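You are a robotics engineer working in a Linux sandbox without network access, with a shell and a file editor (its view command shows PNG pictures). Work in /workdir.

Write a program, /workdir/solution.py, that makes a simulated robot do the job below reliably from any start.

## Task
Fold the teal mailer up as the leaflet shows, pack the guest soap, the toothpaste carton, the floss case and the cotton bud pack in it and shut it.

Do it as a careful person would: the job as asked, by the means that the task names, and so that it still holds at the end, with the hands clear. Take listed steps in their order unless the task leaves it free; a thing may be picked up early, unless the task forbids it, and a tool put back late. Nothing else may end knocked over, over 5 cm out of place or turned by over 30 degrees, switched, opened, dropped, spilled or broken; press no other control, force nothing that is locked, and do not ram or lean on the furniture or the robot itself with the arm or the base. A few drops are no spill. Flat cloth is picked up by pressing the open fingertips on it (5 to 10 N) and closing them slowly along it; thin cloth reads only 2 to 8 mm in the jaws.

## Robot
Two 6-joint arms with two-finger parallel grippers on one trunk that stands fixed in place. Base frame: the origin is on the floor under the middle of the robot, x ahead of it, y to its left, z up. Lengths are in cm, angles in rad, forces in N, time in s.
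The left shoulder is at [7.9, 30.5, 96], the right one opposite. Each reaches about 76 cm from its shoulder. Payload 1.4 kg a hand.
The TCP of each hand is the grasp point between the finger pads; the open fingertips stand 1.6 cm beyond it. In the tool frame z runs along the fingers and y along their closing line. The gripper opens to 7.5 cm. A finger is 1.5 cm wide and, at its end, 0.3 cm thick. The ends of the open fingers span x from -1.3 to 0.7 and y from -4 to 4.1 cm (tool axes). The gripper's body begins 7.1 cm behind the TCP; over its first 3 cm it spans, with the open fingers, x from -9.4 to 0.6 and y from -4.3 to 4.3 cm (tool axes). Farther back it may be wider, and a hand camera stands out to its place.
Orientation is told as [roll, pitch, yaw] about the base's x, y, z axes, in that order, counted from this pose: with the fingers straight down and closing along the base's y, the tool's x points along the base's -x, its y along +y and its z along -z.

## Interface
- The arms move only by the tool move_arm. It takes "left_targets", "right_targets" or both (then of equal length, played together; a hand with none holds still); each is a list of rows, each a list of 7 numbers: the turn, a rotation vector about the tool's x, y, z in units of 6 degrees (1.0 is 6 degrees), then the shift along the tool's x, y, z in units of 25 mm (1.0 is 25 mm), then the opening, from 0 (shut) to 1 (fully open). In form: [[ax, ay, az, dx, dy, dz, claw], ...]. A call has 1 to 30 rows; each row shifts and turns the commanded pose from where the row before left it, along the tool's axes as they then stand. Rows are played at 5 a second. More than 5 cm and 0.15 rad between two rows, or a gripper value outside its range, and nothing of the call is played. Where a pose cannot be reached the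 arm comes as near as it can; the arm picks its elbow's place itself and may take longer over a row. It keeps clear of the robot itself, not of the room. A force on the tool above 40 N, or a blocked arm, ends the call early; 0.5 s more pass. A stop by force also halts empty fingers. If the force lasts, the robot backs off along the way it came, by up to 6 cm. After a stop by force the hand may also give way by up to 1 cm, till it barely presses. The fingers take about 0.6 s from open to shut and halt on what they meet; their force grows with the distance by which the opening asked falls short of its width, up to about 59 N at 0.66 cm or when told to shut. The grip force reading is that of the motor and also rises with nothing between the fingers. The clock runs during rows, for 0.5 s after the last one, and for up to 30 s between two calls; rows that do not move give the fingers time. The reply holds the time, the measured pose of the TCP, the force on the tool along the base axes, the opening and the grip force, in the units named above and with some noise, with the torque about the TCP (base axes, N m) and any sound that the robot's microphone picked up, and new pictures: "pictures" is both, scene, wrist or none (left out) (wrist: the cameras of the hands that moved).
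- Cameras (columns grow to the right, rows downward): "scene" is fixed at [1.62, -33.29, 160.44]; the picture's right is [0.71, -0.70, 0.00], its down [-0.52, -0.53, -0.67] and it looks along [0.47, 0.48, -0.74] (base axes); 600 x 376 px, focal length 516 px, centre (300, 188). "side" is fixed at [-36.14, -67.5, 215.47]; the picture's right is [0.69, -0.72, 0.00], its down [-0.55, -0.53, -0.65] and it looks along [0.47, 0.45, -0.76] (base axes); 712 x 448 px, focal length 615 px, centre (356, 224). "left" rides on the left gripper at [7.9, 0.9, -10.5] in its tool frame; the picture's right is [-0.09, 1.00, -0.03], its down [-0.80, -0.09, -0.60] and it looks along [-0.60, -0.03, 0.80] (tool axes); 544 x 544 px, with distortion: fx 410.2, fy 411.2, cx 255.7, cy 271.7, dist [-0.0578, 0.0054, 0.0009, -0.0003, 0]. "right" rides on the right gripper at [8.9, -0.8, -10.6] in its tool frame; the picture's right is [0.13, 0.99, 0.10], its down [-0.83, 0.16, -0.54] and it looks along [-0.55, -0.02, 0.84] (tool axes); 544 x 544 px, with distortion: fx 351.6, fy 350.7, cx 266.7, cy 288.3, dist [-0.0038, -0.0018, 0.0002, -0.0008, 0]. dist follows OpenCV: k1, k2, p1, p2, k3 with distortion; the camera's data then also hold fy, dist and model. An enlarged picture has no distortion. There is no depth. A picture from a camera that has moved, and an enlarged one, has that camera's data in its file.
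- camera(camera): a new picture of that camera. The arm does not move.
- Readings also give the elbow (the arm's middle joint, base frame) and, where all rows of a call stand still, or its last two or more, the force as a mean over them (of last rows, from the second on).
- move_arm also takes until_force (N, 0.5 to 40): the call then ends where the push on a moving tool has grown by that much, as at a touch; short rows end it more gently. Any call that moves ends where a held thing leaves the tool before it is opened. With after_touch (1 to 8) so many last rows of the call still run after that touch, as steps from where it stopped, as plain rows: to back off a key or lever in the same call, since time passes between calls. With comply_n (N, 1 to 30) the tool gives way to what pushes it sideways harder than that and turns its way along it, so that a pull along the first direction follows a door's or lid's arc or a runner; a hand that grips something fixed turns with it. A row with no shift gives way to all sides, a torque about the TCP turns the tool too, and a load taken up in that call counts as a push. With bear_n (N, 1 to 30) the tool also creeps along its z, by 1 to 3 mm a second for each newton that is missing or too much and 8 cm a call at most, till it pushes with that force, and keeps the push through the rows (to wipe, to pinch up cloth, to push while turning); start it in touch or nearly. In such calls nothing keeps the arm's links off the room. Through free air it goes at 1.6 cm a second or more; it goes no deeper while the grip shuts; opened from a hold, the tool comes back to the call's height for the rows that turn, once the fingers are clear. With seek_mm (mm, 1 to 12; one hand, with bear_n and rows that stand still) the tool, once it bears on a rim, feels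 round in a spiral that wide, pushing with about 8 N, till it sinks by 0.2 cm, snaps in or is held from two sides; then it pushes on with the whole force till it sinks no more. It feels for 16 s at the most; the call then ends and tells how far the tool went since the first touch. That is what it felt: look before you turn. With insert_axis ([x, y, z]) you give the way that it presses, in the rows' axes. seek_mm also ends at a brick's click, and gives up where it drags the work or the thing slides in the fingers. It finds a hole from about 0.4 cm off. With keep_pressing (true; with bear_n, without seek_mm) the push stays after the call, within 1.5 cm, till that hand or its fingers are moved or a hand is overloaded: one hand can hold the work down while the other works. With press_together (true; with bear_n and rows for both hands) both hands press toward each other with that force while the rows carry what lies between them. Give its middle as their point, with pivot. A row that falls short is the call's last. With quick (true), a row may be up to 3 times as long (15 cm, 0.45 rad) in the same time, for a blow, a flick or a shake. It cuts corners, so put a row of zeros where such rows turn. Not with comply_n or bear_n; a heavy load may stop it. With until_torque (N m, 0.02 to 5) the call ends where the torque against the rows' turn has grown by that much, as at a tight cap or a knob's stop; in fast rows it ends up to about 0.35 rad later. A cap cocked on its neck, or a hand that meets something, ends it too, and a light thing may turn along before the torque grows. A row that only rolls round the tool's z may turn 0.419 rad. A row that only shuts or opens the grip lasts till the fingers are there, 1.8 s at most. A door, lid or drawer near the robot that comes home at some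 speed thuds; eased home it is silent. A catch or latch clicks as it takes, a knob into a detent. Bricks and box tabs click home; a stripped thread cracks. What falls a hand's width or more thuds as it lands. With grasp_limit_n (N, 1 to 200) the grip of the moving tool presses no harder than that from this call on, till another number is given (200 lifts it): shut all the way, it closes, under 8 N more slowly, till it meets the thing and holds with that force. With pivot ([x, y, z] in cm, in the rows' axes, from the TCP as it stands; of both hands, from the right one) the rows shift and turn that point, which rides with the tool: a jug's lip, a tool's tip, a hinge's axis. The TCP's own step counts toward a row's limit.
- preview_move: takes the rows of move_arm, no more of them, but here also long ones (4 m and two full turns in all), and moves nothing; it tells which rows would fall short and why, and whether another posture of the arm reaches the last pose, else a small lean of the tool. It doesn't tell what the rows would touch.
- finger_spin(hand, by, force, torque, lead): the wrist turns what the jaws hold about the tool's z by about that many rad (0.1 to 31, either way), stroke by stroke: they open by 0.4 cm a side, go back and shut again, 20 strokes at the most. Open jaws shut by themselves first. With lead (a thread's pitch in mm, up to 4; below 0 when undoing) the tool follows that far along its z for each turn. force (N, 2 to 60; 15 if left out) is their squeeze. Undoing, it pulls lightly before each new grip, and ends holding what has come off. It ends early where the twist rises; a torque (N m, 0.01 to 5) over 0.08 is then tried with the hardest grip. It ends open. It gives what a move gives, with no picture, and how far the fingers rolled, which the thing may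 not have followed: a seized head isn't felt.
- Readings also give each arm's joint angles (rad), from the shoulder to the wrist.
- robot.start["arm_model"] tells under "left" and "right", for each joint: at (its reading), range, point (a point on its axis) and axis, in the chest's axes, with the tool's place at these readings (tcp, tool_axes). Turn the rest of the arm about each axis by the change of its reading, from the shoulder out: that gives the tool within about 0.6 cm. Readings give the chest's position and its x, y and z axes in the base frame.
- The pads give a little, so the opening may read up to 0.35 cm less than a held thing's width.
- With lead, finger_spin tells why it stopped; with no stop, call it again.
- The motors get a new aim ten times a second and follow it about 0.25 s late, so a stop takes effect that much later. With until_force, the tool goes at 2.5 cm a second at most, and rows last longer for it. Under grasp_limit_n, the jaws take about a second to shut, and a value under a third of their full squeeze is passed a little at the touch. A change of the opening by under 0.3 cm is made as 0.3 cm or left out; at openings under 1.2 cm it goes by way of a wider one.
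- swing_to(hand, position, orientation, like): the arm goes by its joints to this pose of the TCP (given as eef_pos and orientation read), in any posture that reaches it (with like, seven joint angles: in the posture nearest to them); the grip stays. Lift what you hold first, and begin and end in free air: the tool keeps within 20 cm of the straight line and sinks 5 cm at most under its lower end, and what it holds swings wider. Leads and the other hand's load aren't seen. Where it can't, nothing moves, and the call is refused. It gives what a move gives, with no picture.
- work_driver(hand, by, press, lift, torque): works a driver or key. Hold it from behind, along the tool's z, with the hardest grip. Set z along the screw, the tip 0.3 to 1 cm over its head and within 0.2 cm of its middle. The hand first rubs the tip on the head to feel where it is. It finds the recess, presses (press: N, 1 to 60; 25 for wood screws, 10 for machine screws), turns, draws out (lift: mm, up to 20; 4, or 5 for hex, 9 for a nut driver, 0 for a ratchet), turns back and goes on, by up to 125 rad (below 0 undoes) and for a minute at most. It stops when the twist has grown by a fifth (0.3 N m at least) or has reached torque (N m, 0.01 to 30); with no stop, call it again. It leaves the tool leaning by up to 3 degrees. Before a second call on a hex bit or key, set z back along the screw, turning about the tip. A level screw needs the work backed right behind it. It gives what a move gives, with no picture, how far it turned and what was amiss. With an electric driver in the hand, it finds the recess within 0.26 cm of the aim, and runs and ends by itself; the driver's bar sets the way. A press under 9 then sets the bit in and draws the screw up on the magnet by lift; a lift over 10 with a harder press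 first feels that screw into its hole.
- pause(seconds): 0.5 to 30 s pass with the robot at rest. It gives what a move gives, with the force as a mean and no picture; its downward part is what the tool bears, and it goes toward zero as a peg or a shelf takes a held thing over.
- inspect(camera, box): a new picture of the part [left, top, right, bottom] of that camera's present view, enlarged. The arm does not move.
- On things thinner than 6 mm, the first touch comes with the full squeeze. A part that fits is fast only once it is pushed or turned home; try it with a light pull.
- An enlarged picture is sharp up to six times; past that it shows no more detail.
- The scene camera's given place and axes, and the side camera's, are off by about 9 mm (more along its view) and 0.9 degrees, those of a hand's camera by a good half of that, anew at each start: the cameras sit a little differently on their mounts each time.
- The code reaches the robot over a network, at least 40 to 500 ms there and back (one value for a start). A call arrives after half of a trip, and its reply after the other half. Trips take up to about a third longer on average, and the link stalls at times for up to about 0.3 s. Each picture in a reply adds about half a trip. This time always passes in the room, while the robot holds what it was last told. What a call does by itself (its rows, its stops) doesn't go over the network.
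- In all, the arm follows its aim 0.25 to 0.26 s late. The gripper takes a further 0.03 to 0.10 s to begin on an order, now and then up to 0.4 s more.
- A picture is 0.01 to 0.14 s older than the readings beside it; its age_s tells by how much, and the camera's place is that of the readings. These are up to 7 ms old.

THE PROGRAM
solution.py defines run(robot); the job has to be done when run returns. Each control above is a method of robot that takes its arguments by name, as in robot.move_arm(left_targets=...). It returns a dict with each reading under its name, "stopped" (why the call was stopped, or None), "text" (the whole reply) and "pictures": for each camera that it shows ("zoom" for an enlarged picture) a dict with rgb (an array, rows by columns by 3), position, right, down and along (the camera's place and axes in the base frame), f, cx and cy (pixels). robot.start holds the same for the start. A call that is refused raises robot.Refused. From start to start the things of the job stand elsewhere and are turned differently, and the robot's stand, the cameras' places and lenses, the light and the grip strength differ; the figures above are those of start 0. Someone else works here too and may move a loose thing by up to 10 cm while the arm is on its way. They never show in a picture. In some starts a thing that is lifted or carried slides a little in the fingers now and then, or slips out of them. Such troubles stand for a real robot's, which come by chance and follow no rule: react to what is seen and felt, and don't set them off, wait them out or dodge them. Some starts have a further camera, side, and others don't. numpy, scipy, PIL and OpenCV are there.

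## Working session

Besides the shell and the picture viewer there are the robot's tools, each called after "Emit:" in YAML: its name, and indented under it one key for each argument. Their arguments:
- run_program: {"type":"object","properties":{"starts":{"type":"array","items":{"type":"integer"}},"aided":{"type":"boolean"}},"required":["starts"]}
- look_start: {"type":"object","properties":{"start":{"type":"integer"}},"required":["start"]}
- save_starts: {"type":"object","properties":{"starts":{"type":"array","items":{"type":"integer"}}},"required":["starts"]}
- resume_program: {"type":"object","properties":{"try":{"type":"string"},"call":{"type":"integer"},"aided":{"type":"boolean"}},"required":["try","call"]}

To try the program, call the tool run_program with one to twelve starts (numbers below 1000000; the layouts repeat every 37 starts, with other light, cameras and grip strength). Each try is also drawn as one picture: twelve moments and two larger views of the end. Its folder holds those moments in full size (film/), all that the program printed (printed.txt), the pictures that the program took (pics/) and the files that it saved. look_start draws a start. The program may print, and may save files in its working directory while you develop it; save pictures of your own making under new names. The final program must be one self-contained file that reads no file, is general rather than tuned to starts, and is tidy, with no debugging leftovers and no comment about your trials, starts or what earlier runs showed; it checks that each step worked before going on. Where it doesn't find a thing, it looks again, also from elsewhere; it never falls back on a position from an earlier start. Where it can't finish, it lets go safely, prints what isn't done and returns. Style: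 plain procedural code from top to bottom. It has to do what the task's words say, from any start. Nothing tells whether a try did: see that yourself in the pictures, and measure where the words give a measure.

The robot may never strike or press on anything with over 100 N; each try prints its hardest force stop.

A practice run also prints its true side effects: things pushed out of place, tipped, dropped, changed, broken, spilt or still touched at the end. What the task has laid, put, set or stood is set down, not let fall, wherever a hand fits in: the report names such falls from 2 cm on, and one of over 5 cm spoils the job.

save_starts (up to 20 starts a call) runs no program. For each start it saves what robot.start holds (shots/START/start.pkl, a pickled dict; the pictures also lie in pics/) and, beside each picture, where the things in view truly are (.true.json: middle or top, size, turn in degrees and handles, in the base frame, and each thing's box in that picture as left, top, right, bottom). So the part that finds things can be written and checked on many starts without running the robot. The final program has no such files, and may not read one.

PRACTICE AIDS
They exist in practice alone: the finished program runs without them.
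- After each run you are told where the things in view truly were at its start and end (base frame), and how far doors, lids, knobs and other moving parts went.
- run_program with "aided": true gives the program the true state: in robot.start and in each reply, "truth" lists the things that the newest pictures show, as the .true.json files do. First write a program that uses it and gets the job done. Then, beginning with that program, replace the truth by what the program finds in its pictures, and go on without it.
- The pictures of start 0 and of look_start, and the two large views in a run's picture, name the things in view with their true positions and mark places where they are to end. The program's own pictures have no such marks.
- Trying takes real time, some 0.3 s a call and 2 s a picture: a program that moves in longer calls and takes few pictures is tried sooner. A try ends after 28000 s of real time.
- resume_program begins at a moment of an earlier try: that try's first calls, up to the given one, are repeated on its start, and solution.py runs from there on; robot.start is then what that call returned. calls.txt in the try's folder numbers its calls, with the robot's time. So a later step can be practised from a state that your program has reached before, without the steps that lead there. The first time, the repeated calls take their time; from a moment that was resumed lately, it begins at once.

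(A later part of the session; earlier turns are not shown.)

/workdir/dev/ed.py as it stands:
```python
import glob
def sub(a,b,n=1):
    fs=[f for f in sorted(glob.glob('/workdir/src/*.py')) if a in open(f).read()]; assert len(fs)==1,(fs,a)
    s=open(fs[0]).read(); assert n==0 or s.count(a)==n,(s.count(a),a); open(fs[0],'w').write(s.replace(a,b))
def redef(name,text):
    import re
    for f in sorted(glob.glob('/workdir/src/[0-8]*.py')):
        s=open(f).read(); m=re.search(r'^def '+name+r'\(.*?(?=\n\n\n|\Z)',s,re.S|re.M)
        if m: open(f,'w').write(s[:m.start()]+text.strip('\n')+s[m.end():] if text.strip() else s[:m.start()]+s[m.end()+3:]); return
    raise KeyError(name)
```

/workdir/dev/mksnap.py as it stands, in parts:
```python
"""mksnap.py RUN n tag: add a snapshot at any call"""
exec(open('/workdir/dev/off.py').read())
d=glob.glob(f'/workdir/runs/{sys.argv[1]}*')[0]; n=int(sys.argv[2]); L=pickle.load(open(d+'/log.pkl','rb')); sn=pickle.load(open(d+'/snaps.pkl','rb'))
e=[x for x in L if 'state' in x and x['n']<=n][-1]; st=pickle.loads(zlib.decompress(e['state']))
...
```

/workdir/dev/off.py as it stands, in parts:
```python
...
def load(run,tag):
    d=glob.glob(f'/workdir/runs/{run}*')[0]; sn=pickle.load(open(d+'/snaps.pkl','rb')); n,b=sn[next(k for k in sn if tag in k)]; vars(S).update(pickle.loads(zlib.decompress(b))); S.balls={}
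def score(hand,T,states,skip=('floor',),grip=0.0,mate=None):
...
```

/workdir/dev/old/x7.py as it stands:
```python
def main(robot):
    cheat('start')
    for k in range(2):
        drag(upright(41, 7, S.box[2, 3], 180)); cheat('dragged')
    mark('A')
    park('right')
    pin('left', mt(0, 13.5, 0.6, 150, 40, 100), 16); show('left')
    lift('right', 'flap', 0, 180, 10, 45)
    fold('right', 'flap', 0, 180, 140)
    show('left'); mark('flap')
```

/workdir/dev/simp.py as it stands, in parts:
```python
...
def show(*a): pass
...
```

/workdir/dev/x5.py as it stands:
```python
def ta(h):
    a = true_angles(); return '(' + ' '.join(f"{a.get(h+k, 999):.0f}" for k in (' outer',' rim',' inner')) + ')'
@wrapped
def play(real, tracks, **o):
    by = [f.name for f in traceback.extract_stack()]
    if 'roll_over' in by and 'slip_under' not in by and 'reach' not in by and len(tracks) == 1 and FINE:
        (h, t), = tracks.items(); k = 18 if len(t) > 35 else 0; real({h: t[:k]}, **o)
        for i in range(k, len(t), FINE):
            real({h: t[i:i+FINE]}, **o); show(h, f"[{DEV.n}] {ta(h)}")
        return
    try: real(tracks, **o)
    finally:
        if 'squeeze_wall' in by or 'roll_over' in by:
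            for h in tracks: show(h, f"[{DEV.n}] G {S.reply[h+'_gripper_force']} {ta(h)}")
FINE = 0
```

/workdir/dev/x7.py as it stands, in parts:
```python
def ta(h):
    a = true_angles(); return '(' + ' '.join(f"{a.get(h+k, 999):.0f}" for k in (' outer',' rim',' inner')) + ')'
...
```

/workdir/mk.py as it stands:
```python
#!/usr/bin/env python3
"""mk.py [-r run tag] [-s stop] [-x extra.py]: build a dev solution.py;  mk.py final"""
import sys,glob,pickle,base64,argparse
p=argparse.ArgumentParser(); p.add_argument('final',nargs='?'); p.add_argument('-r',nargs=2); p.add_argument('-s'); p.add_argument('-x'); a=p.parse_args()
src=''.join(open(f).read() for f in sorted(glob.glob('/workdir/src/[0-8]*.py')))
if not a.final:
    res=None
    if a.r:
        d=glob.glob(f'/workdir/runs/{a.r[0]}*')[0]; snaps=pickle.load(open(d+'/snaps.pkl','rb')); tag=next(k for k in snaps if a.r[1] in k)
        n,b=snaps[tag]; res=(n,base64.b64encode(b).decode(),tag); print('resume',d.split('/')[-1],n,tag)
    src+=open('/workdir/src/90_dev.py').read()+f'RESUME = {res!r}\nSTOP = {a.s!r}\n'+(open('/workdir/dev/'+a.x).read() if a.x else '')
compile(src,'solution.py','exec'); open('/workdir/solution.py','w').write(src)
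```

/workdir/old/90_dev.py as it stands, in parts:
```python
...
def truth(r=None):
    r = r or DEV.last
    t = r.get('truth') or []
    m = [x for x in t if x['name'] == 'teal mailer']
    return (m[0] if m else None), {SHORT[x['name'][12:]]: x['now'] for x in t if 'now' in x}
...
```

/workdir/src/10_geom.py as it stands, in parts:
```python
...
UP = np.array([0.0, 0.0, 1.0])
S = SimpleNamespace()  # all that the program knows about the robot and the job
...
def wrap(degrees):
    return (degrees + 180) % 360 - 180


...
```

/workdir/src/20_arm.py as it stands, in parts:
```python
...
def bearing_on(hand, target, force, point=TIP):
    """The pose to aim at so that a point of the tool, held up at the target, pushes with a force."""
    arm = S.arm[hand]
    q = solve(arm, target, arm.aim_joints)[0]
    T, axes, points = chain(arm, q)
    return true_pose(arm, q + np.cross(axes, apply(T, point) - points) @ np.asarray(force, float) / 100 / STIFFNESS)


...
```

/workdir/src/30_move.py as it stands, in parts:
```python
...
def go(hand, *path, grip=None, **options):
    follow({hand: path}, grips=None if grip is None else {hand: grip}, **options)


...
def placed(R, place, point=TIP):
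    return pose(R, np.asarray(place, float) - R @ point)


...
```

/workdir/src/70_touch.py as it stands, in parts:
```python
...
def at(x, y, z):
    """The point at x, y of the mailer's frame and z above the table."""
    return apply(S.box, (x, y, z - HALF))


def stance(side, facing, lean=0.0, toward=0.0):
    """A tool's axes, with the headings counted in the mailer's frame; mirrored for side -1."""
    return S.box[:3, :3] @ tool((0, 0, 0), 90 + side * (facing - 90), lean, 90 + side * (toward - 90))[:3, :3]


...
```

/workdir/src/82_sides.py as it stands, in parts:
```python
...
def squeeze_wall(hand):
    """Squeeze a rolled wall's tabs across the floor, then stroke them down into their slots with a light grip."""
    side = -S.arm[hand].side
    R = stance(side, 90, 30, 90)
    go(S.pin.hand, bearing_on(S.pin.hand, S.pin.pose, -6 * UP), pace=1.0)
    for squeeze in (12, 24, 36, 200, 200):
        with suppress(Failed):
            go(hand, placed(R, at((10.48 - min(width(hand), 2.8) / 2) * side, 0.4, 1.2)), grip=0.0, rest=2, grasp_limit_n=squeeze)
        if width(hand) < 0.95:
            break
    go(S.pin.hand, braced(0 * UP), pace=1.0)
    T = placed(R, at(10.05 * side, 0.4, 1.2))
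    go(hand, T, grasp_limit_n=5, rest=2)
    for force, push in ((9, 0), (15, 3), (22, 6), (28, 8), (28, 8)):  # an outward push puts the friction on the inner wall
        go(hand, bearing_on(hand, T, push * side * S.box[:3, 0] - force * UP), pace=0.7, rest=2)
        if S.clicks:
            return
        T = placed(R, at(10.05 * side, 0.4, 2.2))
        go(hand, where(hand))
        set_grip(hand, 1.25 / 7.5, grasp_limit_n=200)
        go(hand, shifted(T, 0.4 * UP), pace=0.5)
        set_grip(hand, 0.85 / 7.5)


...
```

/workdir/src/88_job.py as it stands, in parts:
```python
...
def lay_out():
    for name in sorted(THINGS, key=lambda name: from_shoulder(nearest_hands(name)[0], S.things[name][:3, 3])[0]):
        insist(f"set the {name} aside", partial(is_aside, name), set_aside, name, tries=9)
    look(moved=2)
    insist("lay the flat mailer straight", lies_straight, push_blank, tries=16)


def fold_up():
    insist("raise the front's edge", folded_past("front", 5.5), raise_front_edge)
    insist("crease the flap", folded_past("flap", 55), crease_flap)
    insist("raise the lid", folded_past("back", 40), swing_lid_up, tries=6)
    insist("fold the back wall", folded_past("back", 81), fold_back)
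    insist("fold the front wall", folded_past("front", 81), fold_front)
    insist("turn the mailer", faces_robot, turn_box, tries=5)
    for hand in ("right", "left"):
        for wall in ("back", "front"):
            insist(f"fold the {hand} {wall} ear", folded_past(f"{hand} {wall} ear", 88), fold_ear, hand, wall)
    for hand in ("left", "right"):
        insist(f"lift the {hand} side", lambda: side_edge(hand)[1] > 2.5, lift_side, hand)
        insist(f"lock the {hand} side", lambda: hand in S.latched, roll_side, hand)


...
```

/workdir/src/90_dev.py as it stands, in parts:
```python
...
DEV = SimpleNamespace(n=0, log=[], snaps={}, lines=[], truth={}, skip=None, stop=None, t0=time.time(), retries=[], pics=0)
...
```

Emit:
resume_program:
  try: "095_start76"
  call: 447
  aided: true

```text
start 76: the program ran to its end; ended at 906 s after 18 calls; force stops 0; side effects: kit box is still touched; kit box left side is still touched; kit box left inner is still touched; picture: runs/100_start76/film.png
truly, at the start (base frame, cm): teal mailer middle [44.3, 0.1, 73.8], turned -86.0 degrees; guest soap middle [57.4, 19.9, 74.6], turned 105.0 degrees; teal mailer inside top [44.7, 0.2, 73.9], turned -86.0 degrees; toothpaste carton middle [43.6, 29.6, 74.6], turned 152.0 degrees; floss case middle [37.9, -30.4, 74.5], turned 31.0 degrees; cotton bud pack middle [35.0, -24.1, 74.5], turned -172.0 degrees; teal mailer left front ear middle [34.6, 12.1, 73.8], turned to -0.0 degrees (shut 90.0, open 0.0); teal mailer front wall middle [35.4, -0.5, 73.8], turned to 0.0 degrees (shut 90.0, open 0.0); teal mailer right front ear middle [36.3, -13.0, 73.8], turned to -0.0 degrees (shut 90.0, open 0.0); teal mailer left outer wall middle [43.3, 13.5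, 73.8], turned to -0.0 degrees (shut 90.0, open 0.0); teal mailer left wall top middle [43.1, 16.9, 73.8], turned to 0.0 degrees (shut 90.0, open 0.0); teal mailer right wall top middle [45.4, -16.6, 73.8], turned to 0.0 degrees (shut 90.0, open 0.0); teal mailer right outer wall middle [45.2, -13.2, 73.8], turned to -0.0 degrees (shut 90.0, open 0.0); teal mailer right inner wall middle [45.6, -19.9, 73.8], turned to 0.0 degrees (shut 90.0, open 0.0); teal mailer left inner wall middle [42.9, 20.2, 73.8], turned to 0.0 degrees (shut 90.0, open 0.0); teal mailer left back ear middle [52.2, 13.3, 73.8], turned to 0.0 degrees (shut 90.0, open 0.0)
truly, at the end (base frame, cm): teal mailer middle [40.7, -0.1, 73.8], turned -89.0 degrees; guest soap middle [54.6, 40.2, 74.6], turned -179.0 degrees; toothpaste carton middle [41.5, 40.4, 74.6], turned -180.0 degrees; floss case middle [53.8, -40.4, 74.5], turned 1.0 degrees; teal mailer left outer wall middle [40.5, 10.2, 76.9], turned to 90.0 degrees (shut 90.0, open 0.0); teal mailer left inner wall middle [40.6, 9.6, 77.0], turned to 100.0 degrees (shut 90.0, open 0.0); teal mailer left front ear middle [37.2, 9.9, 76.8], turned to 89.6 degrees (shut 90.0, open 0.0); teal mailer left back ear middle [43.9, 10.0, 76.8], turned to 89.6 degrees (shut 90.0, open 0.0); teal mailer left wall top middle [40.5, 9.9, 79.9], turned to 80.3 degrees (shut 90.0, open 0.0); teal mailer right front ear middle [37.5, -10.1, 76.8], turned to 90.2 degrees (shut 90.0, open 0.0); teal mailer right back ear middle [44.3, -9.9, 76.8], turned to 92.0 degrees (shut 90.0, open 0.0); teal mailer front wall middle [34.7, -0.2, 76.8], turned to 87.8 degrees (shut 90.0, open 0.0); teal mailer right outer wall middle [41.0, -13.5, 73.8], turned to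 0.1 degrees (shut 90.0, open 0.0); teal mailer back wall middle [46.8, 0.0, 76.8], turned to 87.8 degrees (shut 90.0, open 0.0); teal mailer right wall top middle [41.1, -16.9, 73.8], turned to 0.2 degrees (shut 90.0, open 0.0); teal mailer left lid wing middle [48.8, 11.5, 85.3], turned to 0.1 degrees (shut 90.0, open 0.0)
truly, parts that move: teal mailer left front ear turns from 90 (shut) to 0 (open) degrees: -0 at the start, -0 to 89.9 on the way, 89.6 at the end; teal mailer front wall turns from 90 (shut) to 0 (open) degrees: 0 at the start, 0 to 87.8 on the way, 87.8 at the end; teal mailer right front ear turns from 90 (shut) to 0 (open) degrees: -0 at the start, -0 to 90.2 on the way, 90.2 at the end; teal mailer left outer wall turns from 90 (shut) to 0 (open) degrees: -0 at the start, -0 to 90.3 on the way, 90 at the end; teal mailer left wall top turns from 90 (shut) to 0 (open) degrees: 0 at the start, 0 to 80.3 on the way, 80.3 at the end; teal mailer right wall top turns from 90 (shut) to 0 (open) degrees: 0 at the start, 0 to 0.2 on the way, 0.2 at the end; teal mailer right outer wall turns from 90 (shut) to 0 (open) degrees: -0 at the start, -0 to 0.1 on the way, 0.1 at the end; teal mailer right inner wall turns from 90 (shut) to 0 (open) degrees: 0 at the start, 0 to 0 on the way, 0 at the end
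calls 465 pics 6 real 21 retries []
```

```bash
cd /workdir && cut -c1-220 runs/100_start76/log.txt | grep -v peek | tail -n 22
```

```text
   1.0 [90.3, 70.5, 109.5, 89.8, 89.8] [40.7, -0.1, 73.8] R[-1.1, -0.3, 15.1] l tip [-10.     0.66   1.68] lag [0.2  0.58 0.78] F [ 0.35 -2.11  3.9 ] w 0.92
   2.0 [90.3, 71.3, 108.8, 89.8, 89.8] [40.7, -0.1, 73.8] R[-1.0, -0.6, 14.7] l tip [-10.     0.65   1.67] lag [0.37 0.91 1.08] F [-1.31 -0.37  5.9 ] w 0.92
   3.0 [90.2, 72.1, 108.0, 89.8, 89.8] [40.7, -0.1, 73.8] R[0.7, -1.2, 15.3] l tip [-9.98  0.62  1.61] lag [0.56 1.22 1.33] F [-0.95 -1.88  7.  ] w 0.92
   4.0 [90.2, 73.1, 107.1, 89.7, 89.7] [40.7, -0.1, 73.8] R[-0.6, -1.3, 14.3] l tip [-10.     0.61   1.58] lag [0.71 1.55 1.59] F [-1.84 -1.45  6.5 ] w 0.92
   5.0 [90.2, 74.7, 105.5, 89.7, 89.7] [40.7, -0.1, 73.8] R[-0.7, -0.8, 15.2] l tip [-9.97  0.59  1.57] lag [0.91 1.87 1.87] F [-1.35 -1.77  6.8 ] w 0.92
   6.0 [90.2, 78.1, 102.2, 89.7, 89.7] [40.7, -0.1, 73.8] R[-0.1, -0.6, 15.0] l tip [-9.93  0.54  1.56] lag [1.12 2.17 2.15] F [-0.83 -1.08  8.8 ] w 0.94
   7.0 [90.1, 79.4, 101.0, 89.7, 89.7] [40.7, -0.1, 73.8] R[-1.1, -1.0, 14.3] l tip [-10.01   0.59   1.51] lag [1.21 2.57 2.38] F [-1.24 -1.37  7.9 ] w 0.92
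  ~~ 458 click, click
   8.0 [90.1, 80.1, 100.2, 89.7, 89.7] [40.7, -0.1, 73.8] R[-1.8, -0.9, 15.2] l tip [-9.97  0.55  1.49] lag [1.43 2.89 2.63] F [-0.33 -0.99 11.5 ] w 0.94
   9.0 [90.1, 80.1, 100.2, 89.7, 89.7] [40.7, -0.1, 73.8] R[0.0, -1.3, 15.1] l tip [-10.     0.56   1.49] lag [1.57 3.24 2.9 ] F [-0.11 -0.5  12.  ] w 0.92
   10.0 [90.3, 80.1, 100.2, 89.8, 89.8] [40.7, -0.1, 73.8] R[0.8, -1.1, 15.3] l tip [-9.88  0.49  1.41] lag [1.87 3.53 3.09] F [-2.86 -2.33 13.6 ] w 0.94
   11.0 [90.2, 80.3, 100.0, 89.7, 89.7] [40.7, -0.1, 73.8] R[-0.9, -0.5, 17.1] l tip [-9.89  0.4   0.91] lag [2.04 3.8  2.84] F [0.41 0.29 6.7 ] w 0.94
   12.0 [90.0, 80.3, 100.0, 89.6, 89.6] [40.7, -0.1, 73.8] R[-1.5, -2.1, 17.3] l tip [-9.99  0.4   0.69] lag [2.12 4.15 2.88] F [-0.09  0.4   8.6 ] w 0.94
```

```bash
cd /workdir && cat dev/x5.py > dev/x7.py; cat >> dev/x7.py <<'E'
def resumed():
    hand, side = 'left', -1
    R = stance(side, 90, 30, 90); T = placed(R, at(10.05 * side, 0.4, 1.2))
    with suppress(Failed): go(hand, bearing_on(hand, T, -9.6 * UP), pace=0.7, rest=2)
    show('left', ta('left')); show('right', str(DEV.truth['teal mailer']['centre']))
    raise Stop
E
./mk.py -r 095_start76 'lock the left side#9' -x x7.py
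```

```text
resume 095_start76 447 lock the left side#9
```

Emit:
resume_program:
  try: "095_start76"
  call: 447
  aided: true

```text
start 76: the program ran to its end; ended at 897 s after 1 calls; force stops 0; side effects: kit box is still touched; kit box left side is still touched; kit box left inner is still touched; picture: runs/101_start76/film.png
truly, at the start (base frame, cm): teal mailer middle [44.3, 0.1, 73.8], turned -86.0 degrees; guest soap middle [57.4, 19.9, 74.6], turned 105.0 degrees; teal mailer inside top [44.7, 0.2, 73.9], turned -86.0 degrees; toothpaste carton middle [43.6, 29.6, 74.6], turned 152.0 degrees; floss case middle [37.9, -30.4, 74.5], turned 31.0 degrees; cotton bud pack middle [35.0, -24.1, 74.5], turned -172.0 degrees; teal mailer left front ear middle [34.6, 12.1, 73.8], turned to -0.0 degrees (shut 90.0, open 0.0); teal mailer front wall middle [35.4, -0.5, 73.8], turned to 0.0 degrees (shut 90.0, open 0.0); teal mailer right front ear middle [36.3, -13.0, 73.8], turned to -0.0 degrees (shut 90.0, open 0.0); teal mailer left outer wall middle [43.3, 13.5, 73.8], turned to -0.0 degrees (shut 90.0, open 0.0); teal mailer left wall top middle [43.1, 16.9, 73.8], turned to 0.0 degrees (shut 90.0, open 0.0); teal mailer right wall top middle [45.4, -16.6, 73.8], turned to 0.0 degrees (shut 90.0, open 0.0); teal mailer right outer wall middle [45.2, -13.2, 73.8], turned to -0.0 degrees (shut 90.0, open 0.0); teal mailer right inner wall middle [45.6, -19.9, 73.8], turned to 0.0 degrees (shut 90.0, open 0.0); teal mailer left inner wall middle [42.9, 20.2, 73.8], turned to 0.0 degrees (shut 90.0, open 0.0); teal mailer left back ear middle [52.2, 13.3, 73.8], turned to 0.0 degrees (shut 90.0, open 0.0)
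truly, at the end (base frame, cm): teal mailer middle [40.7, -0.1, 73.8], turned -89.0 degrees; guest soap middle [54.6, 40.2, 74.6], turned -179.0 degrees; toothpaste carton middle [41.5, 40.4, 74.6], turned -180.0 degrees; floss case middle [53.8, -40.4, 74.5], turned 1.0 degrees; teal mailer left outer wall middle [40.5, 10.2, 76.9], turned to 90.2 degrees (shut 90.0, open 0.0); teal mailer left inner wall middle [40.5, 9.6, 77.0], turned to 100.2 degrees (shut 90.0, open 0.0); teal mailer left front ear middle [37.1, 9.9, 76.8], turned to 89.7 degrees (shut 90.0, open 0.0); teal mailer left wall top middle [40.5, 9.9, 79.9], turned to 80.1 degrees (shut 90.0, open 0.0); teal mailer right front ear middle [37.5, -10.1, 76.8], turned to 90.2 degrees (shut 90.0, open 0.0); teal mailer right back ear middle [44.3, -9.9, 76.8], turned to 92.0 degrees (shut 90.0, open 0.0); teal mailer front wall middle [34.7, -0.2, 76.8], turned to 87.5 degrees (shut 90.0, open 0.0); teal mailer right outer wall middle [41.0, -13.5, 73.8], turned to 0.1 degrees (shut 90.0, open 0.0); teal mailer back wall middle [46.8, 0.0, 76.8], turned to 87.3 degrees (shut 90.0, open 0.0); teal mailer right wall top middle [41.1, -16.9, 73.8], turned to 0.2 degrees (shut 90.0, open 0.0); teal mailer left lid wing middle [48.9, 11.5, 85.3], turned to 0.1 degrees (shut 90.0, open 0.0); teal mailer lid middle [49.1, 0.1, 85.2], turned to -19.3 degrees (shut 90.0, open 0.0)
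truly, parts that move: teal mailer left front ear turns from 90 (shut) to 0 (open) degrees: -0 at the start, -0 to 89.9 on the way, 89.7 at the end; teal mailer front wall turns from 90 (shut) to 0 (open) degrees: 0 at the start, 0 to 87.5 on the way, 87.5 at the end; teal mailer right front ear turns from 90 (shut) to 0 (open) degrees: -0 at the start, -0 to 90.2 on the way, 90.2 at the end; teal mailer left outer wall turns from 90 (shut) to 0 (open) degrees: -0 at the start, -0 to 90.3 on the way, 90.2 at the end; teal mailer left wall top turns from 90 (shut) to 0 (open) degrees: 0 at the start, 0 to 80.1 on the way, 80.1 at the end; teal mailer right wall top turns from 90 (shut) to 0 (open) degrees: 0 at the start, 0 to 0.2 on the way, 0.2 at the end; teal mailer right outer wall turns from 90 (shut) to 0 (open) degrees: -0 at the start, -0 to 0.1 on the way, 0.1 at the end; teal mailer right inner wall turns from 90 (shut) to 0 (open) degrees: 0 at the start, 0 to 0 on the way, 0 at the end
calls 448 pics 0 real 4 retries []
```

```bash
cd /workdir && cut -c1-220 runs/101_start76/log.txt | grep -v peek | tail -n 5
```

```text
  ~~ 448 click, click
   (90 80 100) l tip [-9.95  0.48  1.49] lag [1.73 3.38 3.07] F [-1.53 -1.26 10.  ] w 0.92
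   [40.7, -0.1, 73.8] r tip [ 5.28 -0.61  0.35] lag [-4.39  6.21  4.95] F [ 1.2  -0.13 15.  ] w 0.0
```

```bash
cd /workdir && python3 - <<'E'
exec(open('/workdir/dev/ed.py').read())
sub("push * side * S.box[:3, 0] - force * UP), pace=0.7, rest=2)","push * side * S.box[:3, 0] - force * UP), pace=0.5, rest=2)")
sub("((9, 0), (15, 3)","((10, 0), (15, 3)")
E
cat > dev/mv.py <<'E'
"""mv.py GLOB: calls in which the mailer truly moved although it should not"""
exec(open('/workdir/dev/off.py').read())
for d in sorted(x for g in sys.argv[1:] for x in glob.glob('/workdir/runs/'+g)):
    L=pickle.load(open(d+'/log.pkl','rb')); last=None; out=[]
    for e in L:
        m=[x for x in e['reply'].get('truth') or [] if x['name']=='teal mailer']
        if not m: continue
        p=np.r_[m[0]['centre'][:2],m[0]['yaw']]
        if last is not None and not any(w in e['by'] for w in ('push_blank','turn_box','hold_front>go')):
            dd=p-last; dd[2]=wrap(dd[2])
            if np.hypot(*dd[:2])>0.95 or abs(dd[2])>2.5 or m[0]['tilt']>4: out.append(f"{e['n']} {e['by'].split('>',1)[1][:34]} {dd.round(1)}{' T%d'%m[0]['tilt'] if m[0]['tilt'] else ''}")
        last=p
    print(d.split('/')[-1].replace('_start',':'),' | '.join(out))
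E
python3 dev/mv.py '095*' '087*' | cut -c1-420
```

```text
087:44 344 fold_ear>go [0.6 0.4 3. ]
087:45 370 fold_ear>go [0.7 0.6 4. ]
087:47 
087:49 350 fold_ear>go [0.7 0.4 3. ]
087:55 336 fold_ear>go [0.5 0.4 3. ]
087:74 375 fold_ear>go [0.8 0.6 4. ]
087:75 332 fold_ear>go [0.6 0.4 3. ]
087:78 390 fold_ear>go [0.6 0.4 3. ]
087:79 348 fold_ear>go [0.9 0.5 4. ] | 617 fold_wing>go [-1.4  1.1  0. ]
087:83 377 fold_ear>go [1.1 0.6 5. ]
087:85 487 roll_side>roll_over>go [ 0.7 -0.9 -2. ] | 490 stand_back>let_go>withdraw>go [-0.5 -0.4  4. ] | 508 roll_side>roll_over>go [ 1.4 -1.  -4. ] | 528 roll_side>roll_over>go [ 1.2 -1.1 -4. ]
087:90 
095:75 381 fold_ear>go [0.6 0.4 3. ] | 701 crease_lid>go [-2.4  0.8 -1. ]
095:76 
095:77 
095:78 371 fold_ear>go [0.8 0.5 4. ]
095:79 
095:80 360 fold_ear>go [1.6 1.6 8. ]
095:81 360 fold_ear>go [0.5 0.3 3. ]
095:82 345 fold_ear>go [0.7 0.5 4. ]
095:84 393 fold_ear>go [0.8 0.5 4. ]
095:85 
095:86 274 fold_back>go [0.5 1.7 0. ] | 407 fold_ear>go [1.1 0.6 6. ]
095:87 377 fold_ear>go [0.8 0.6 4. ]
```

```bash
cd /workdir && ./mk.py
```

```text
(no output)
```

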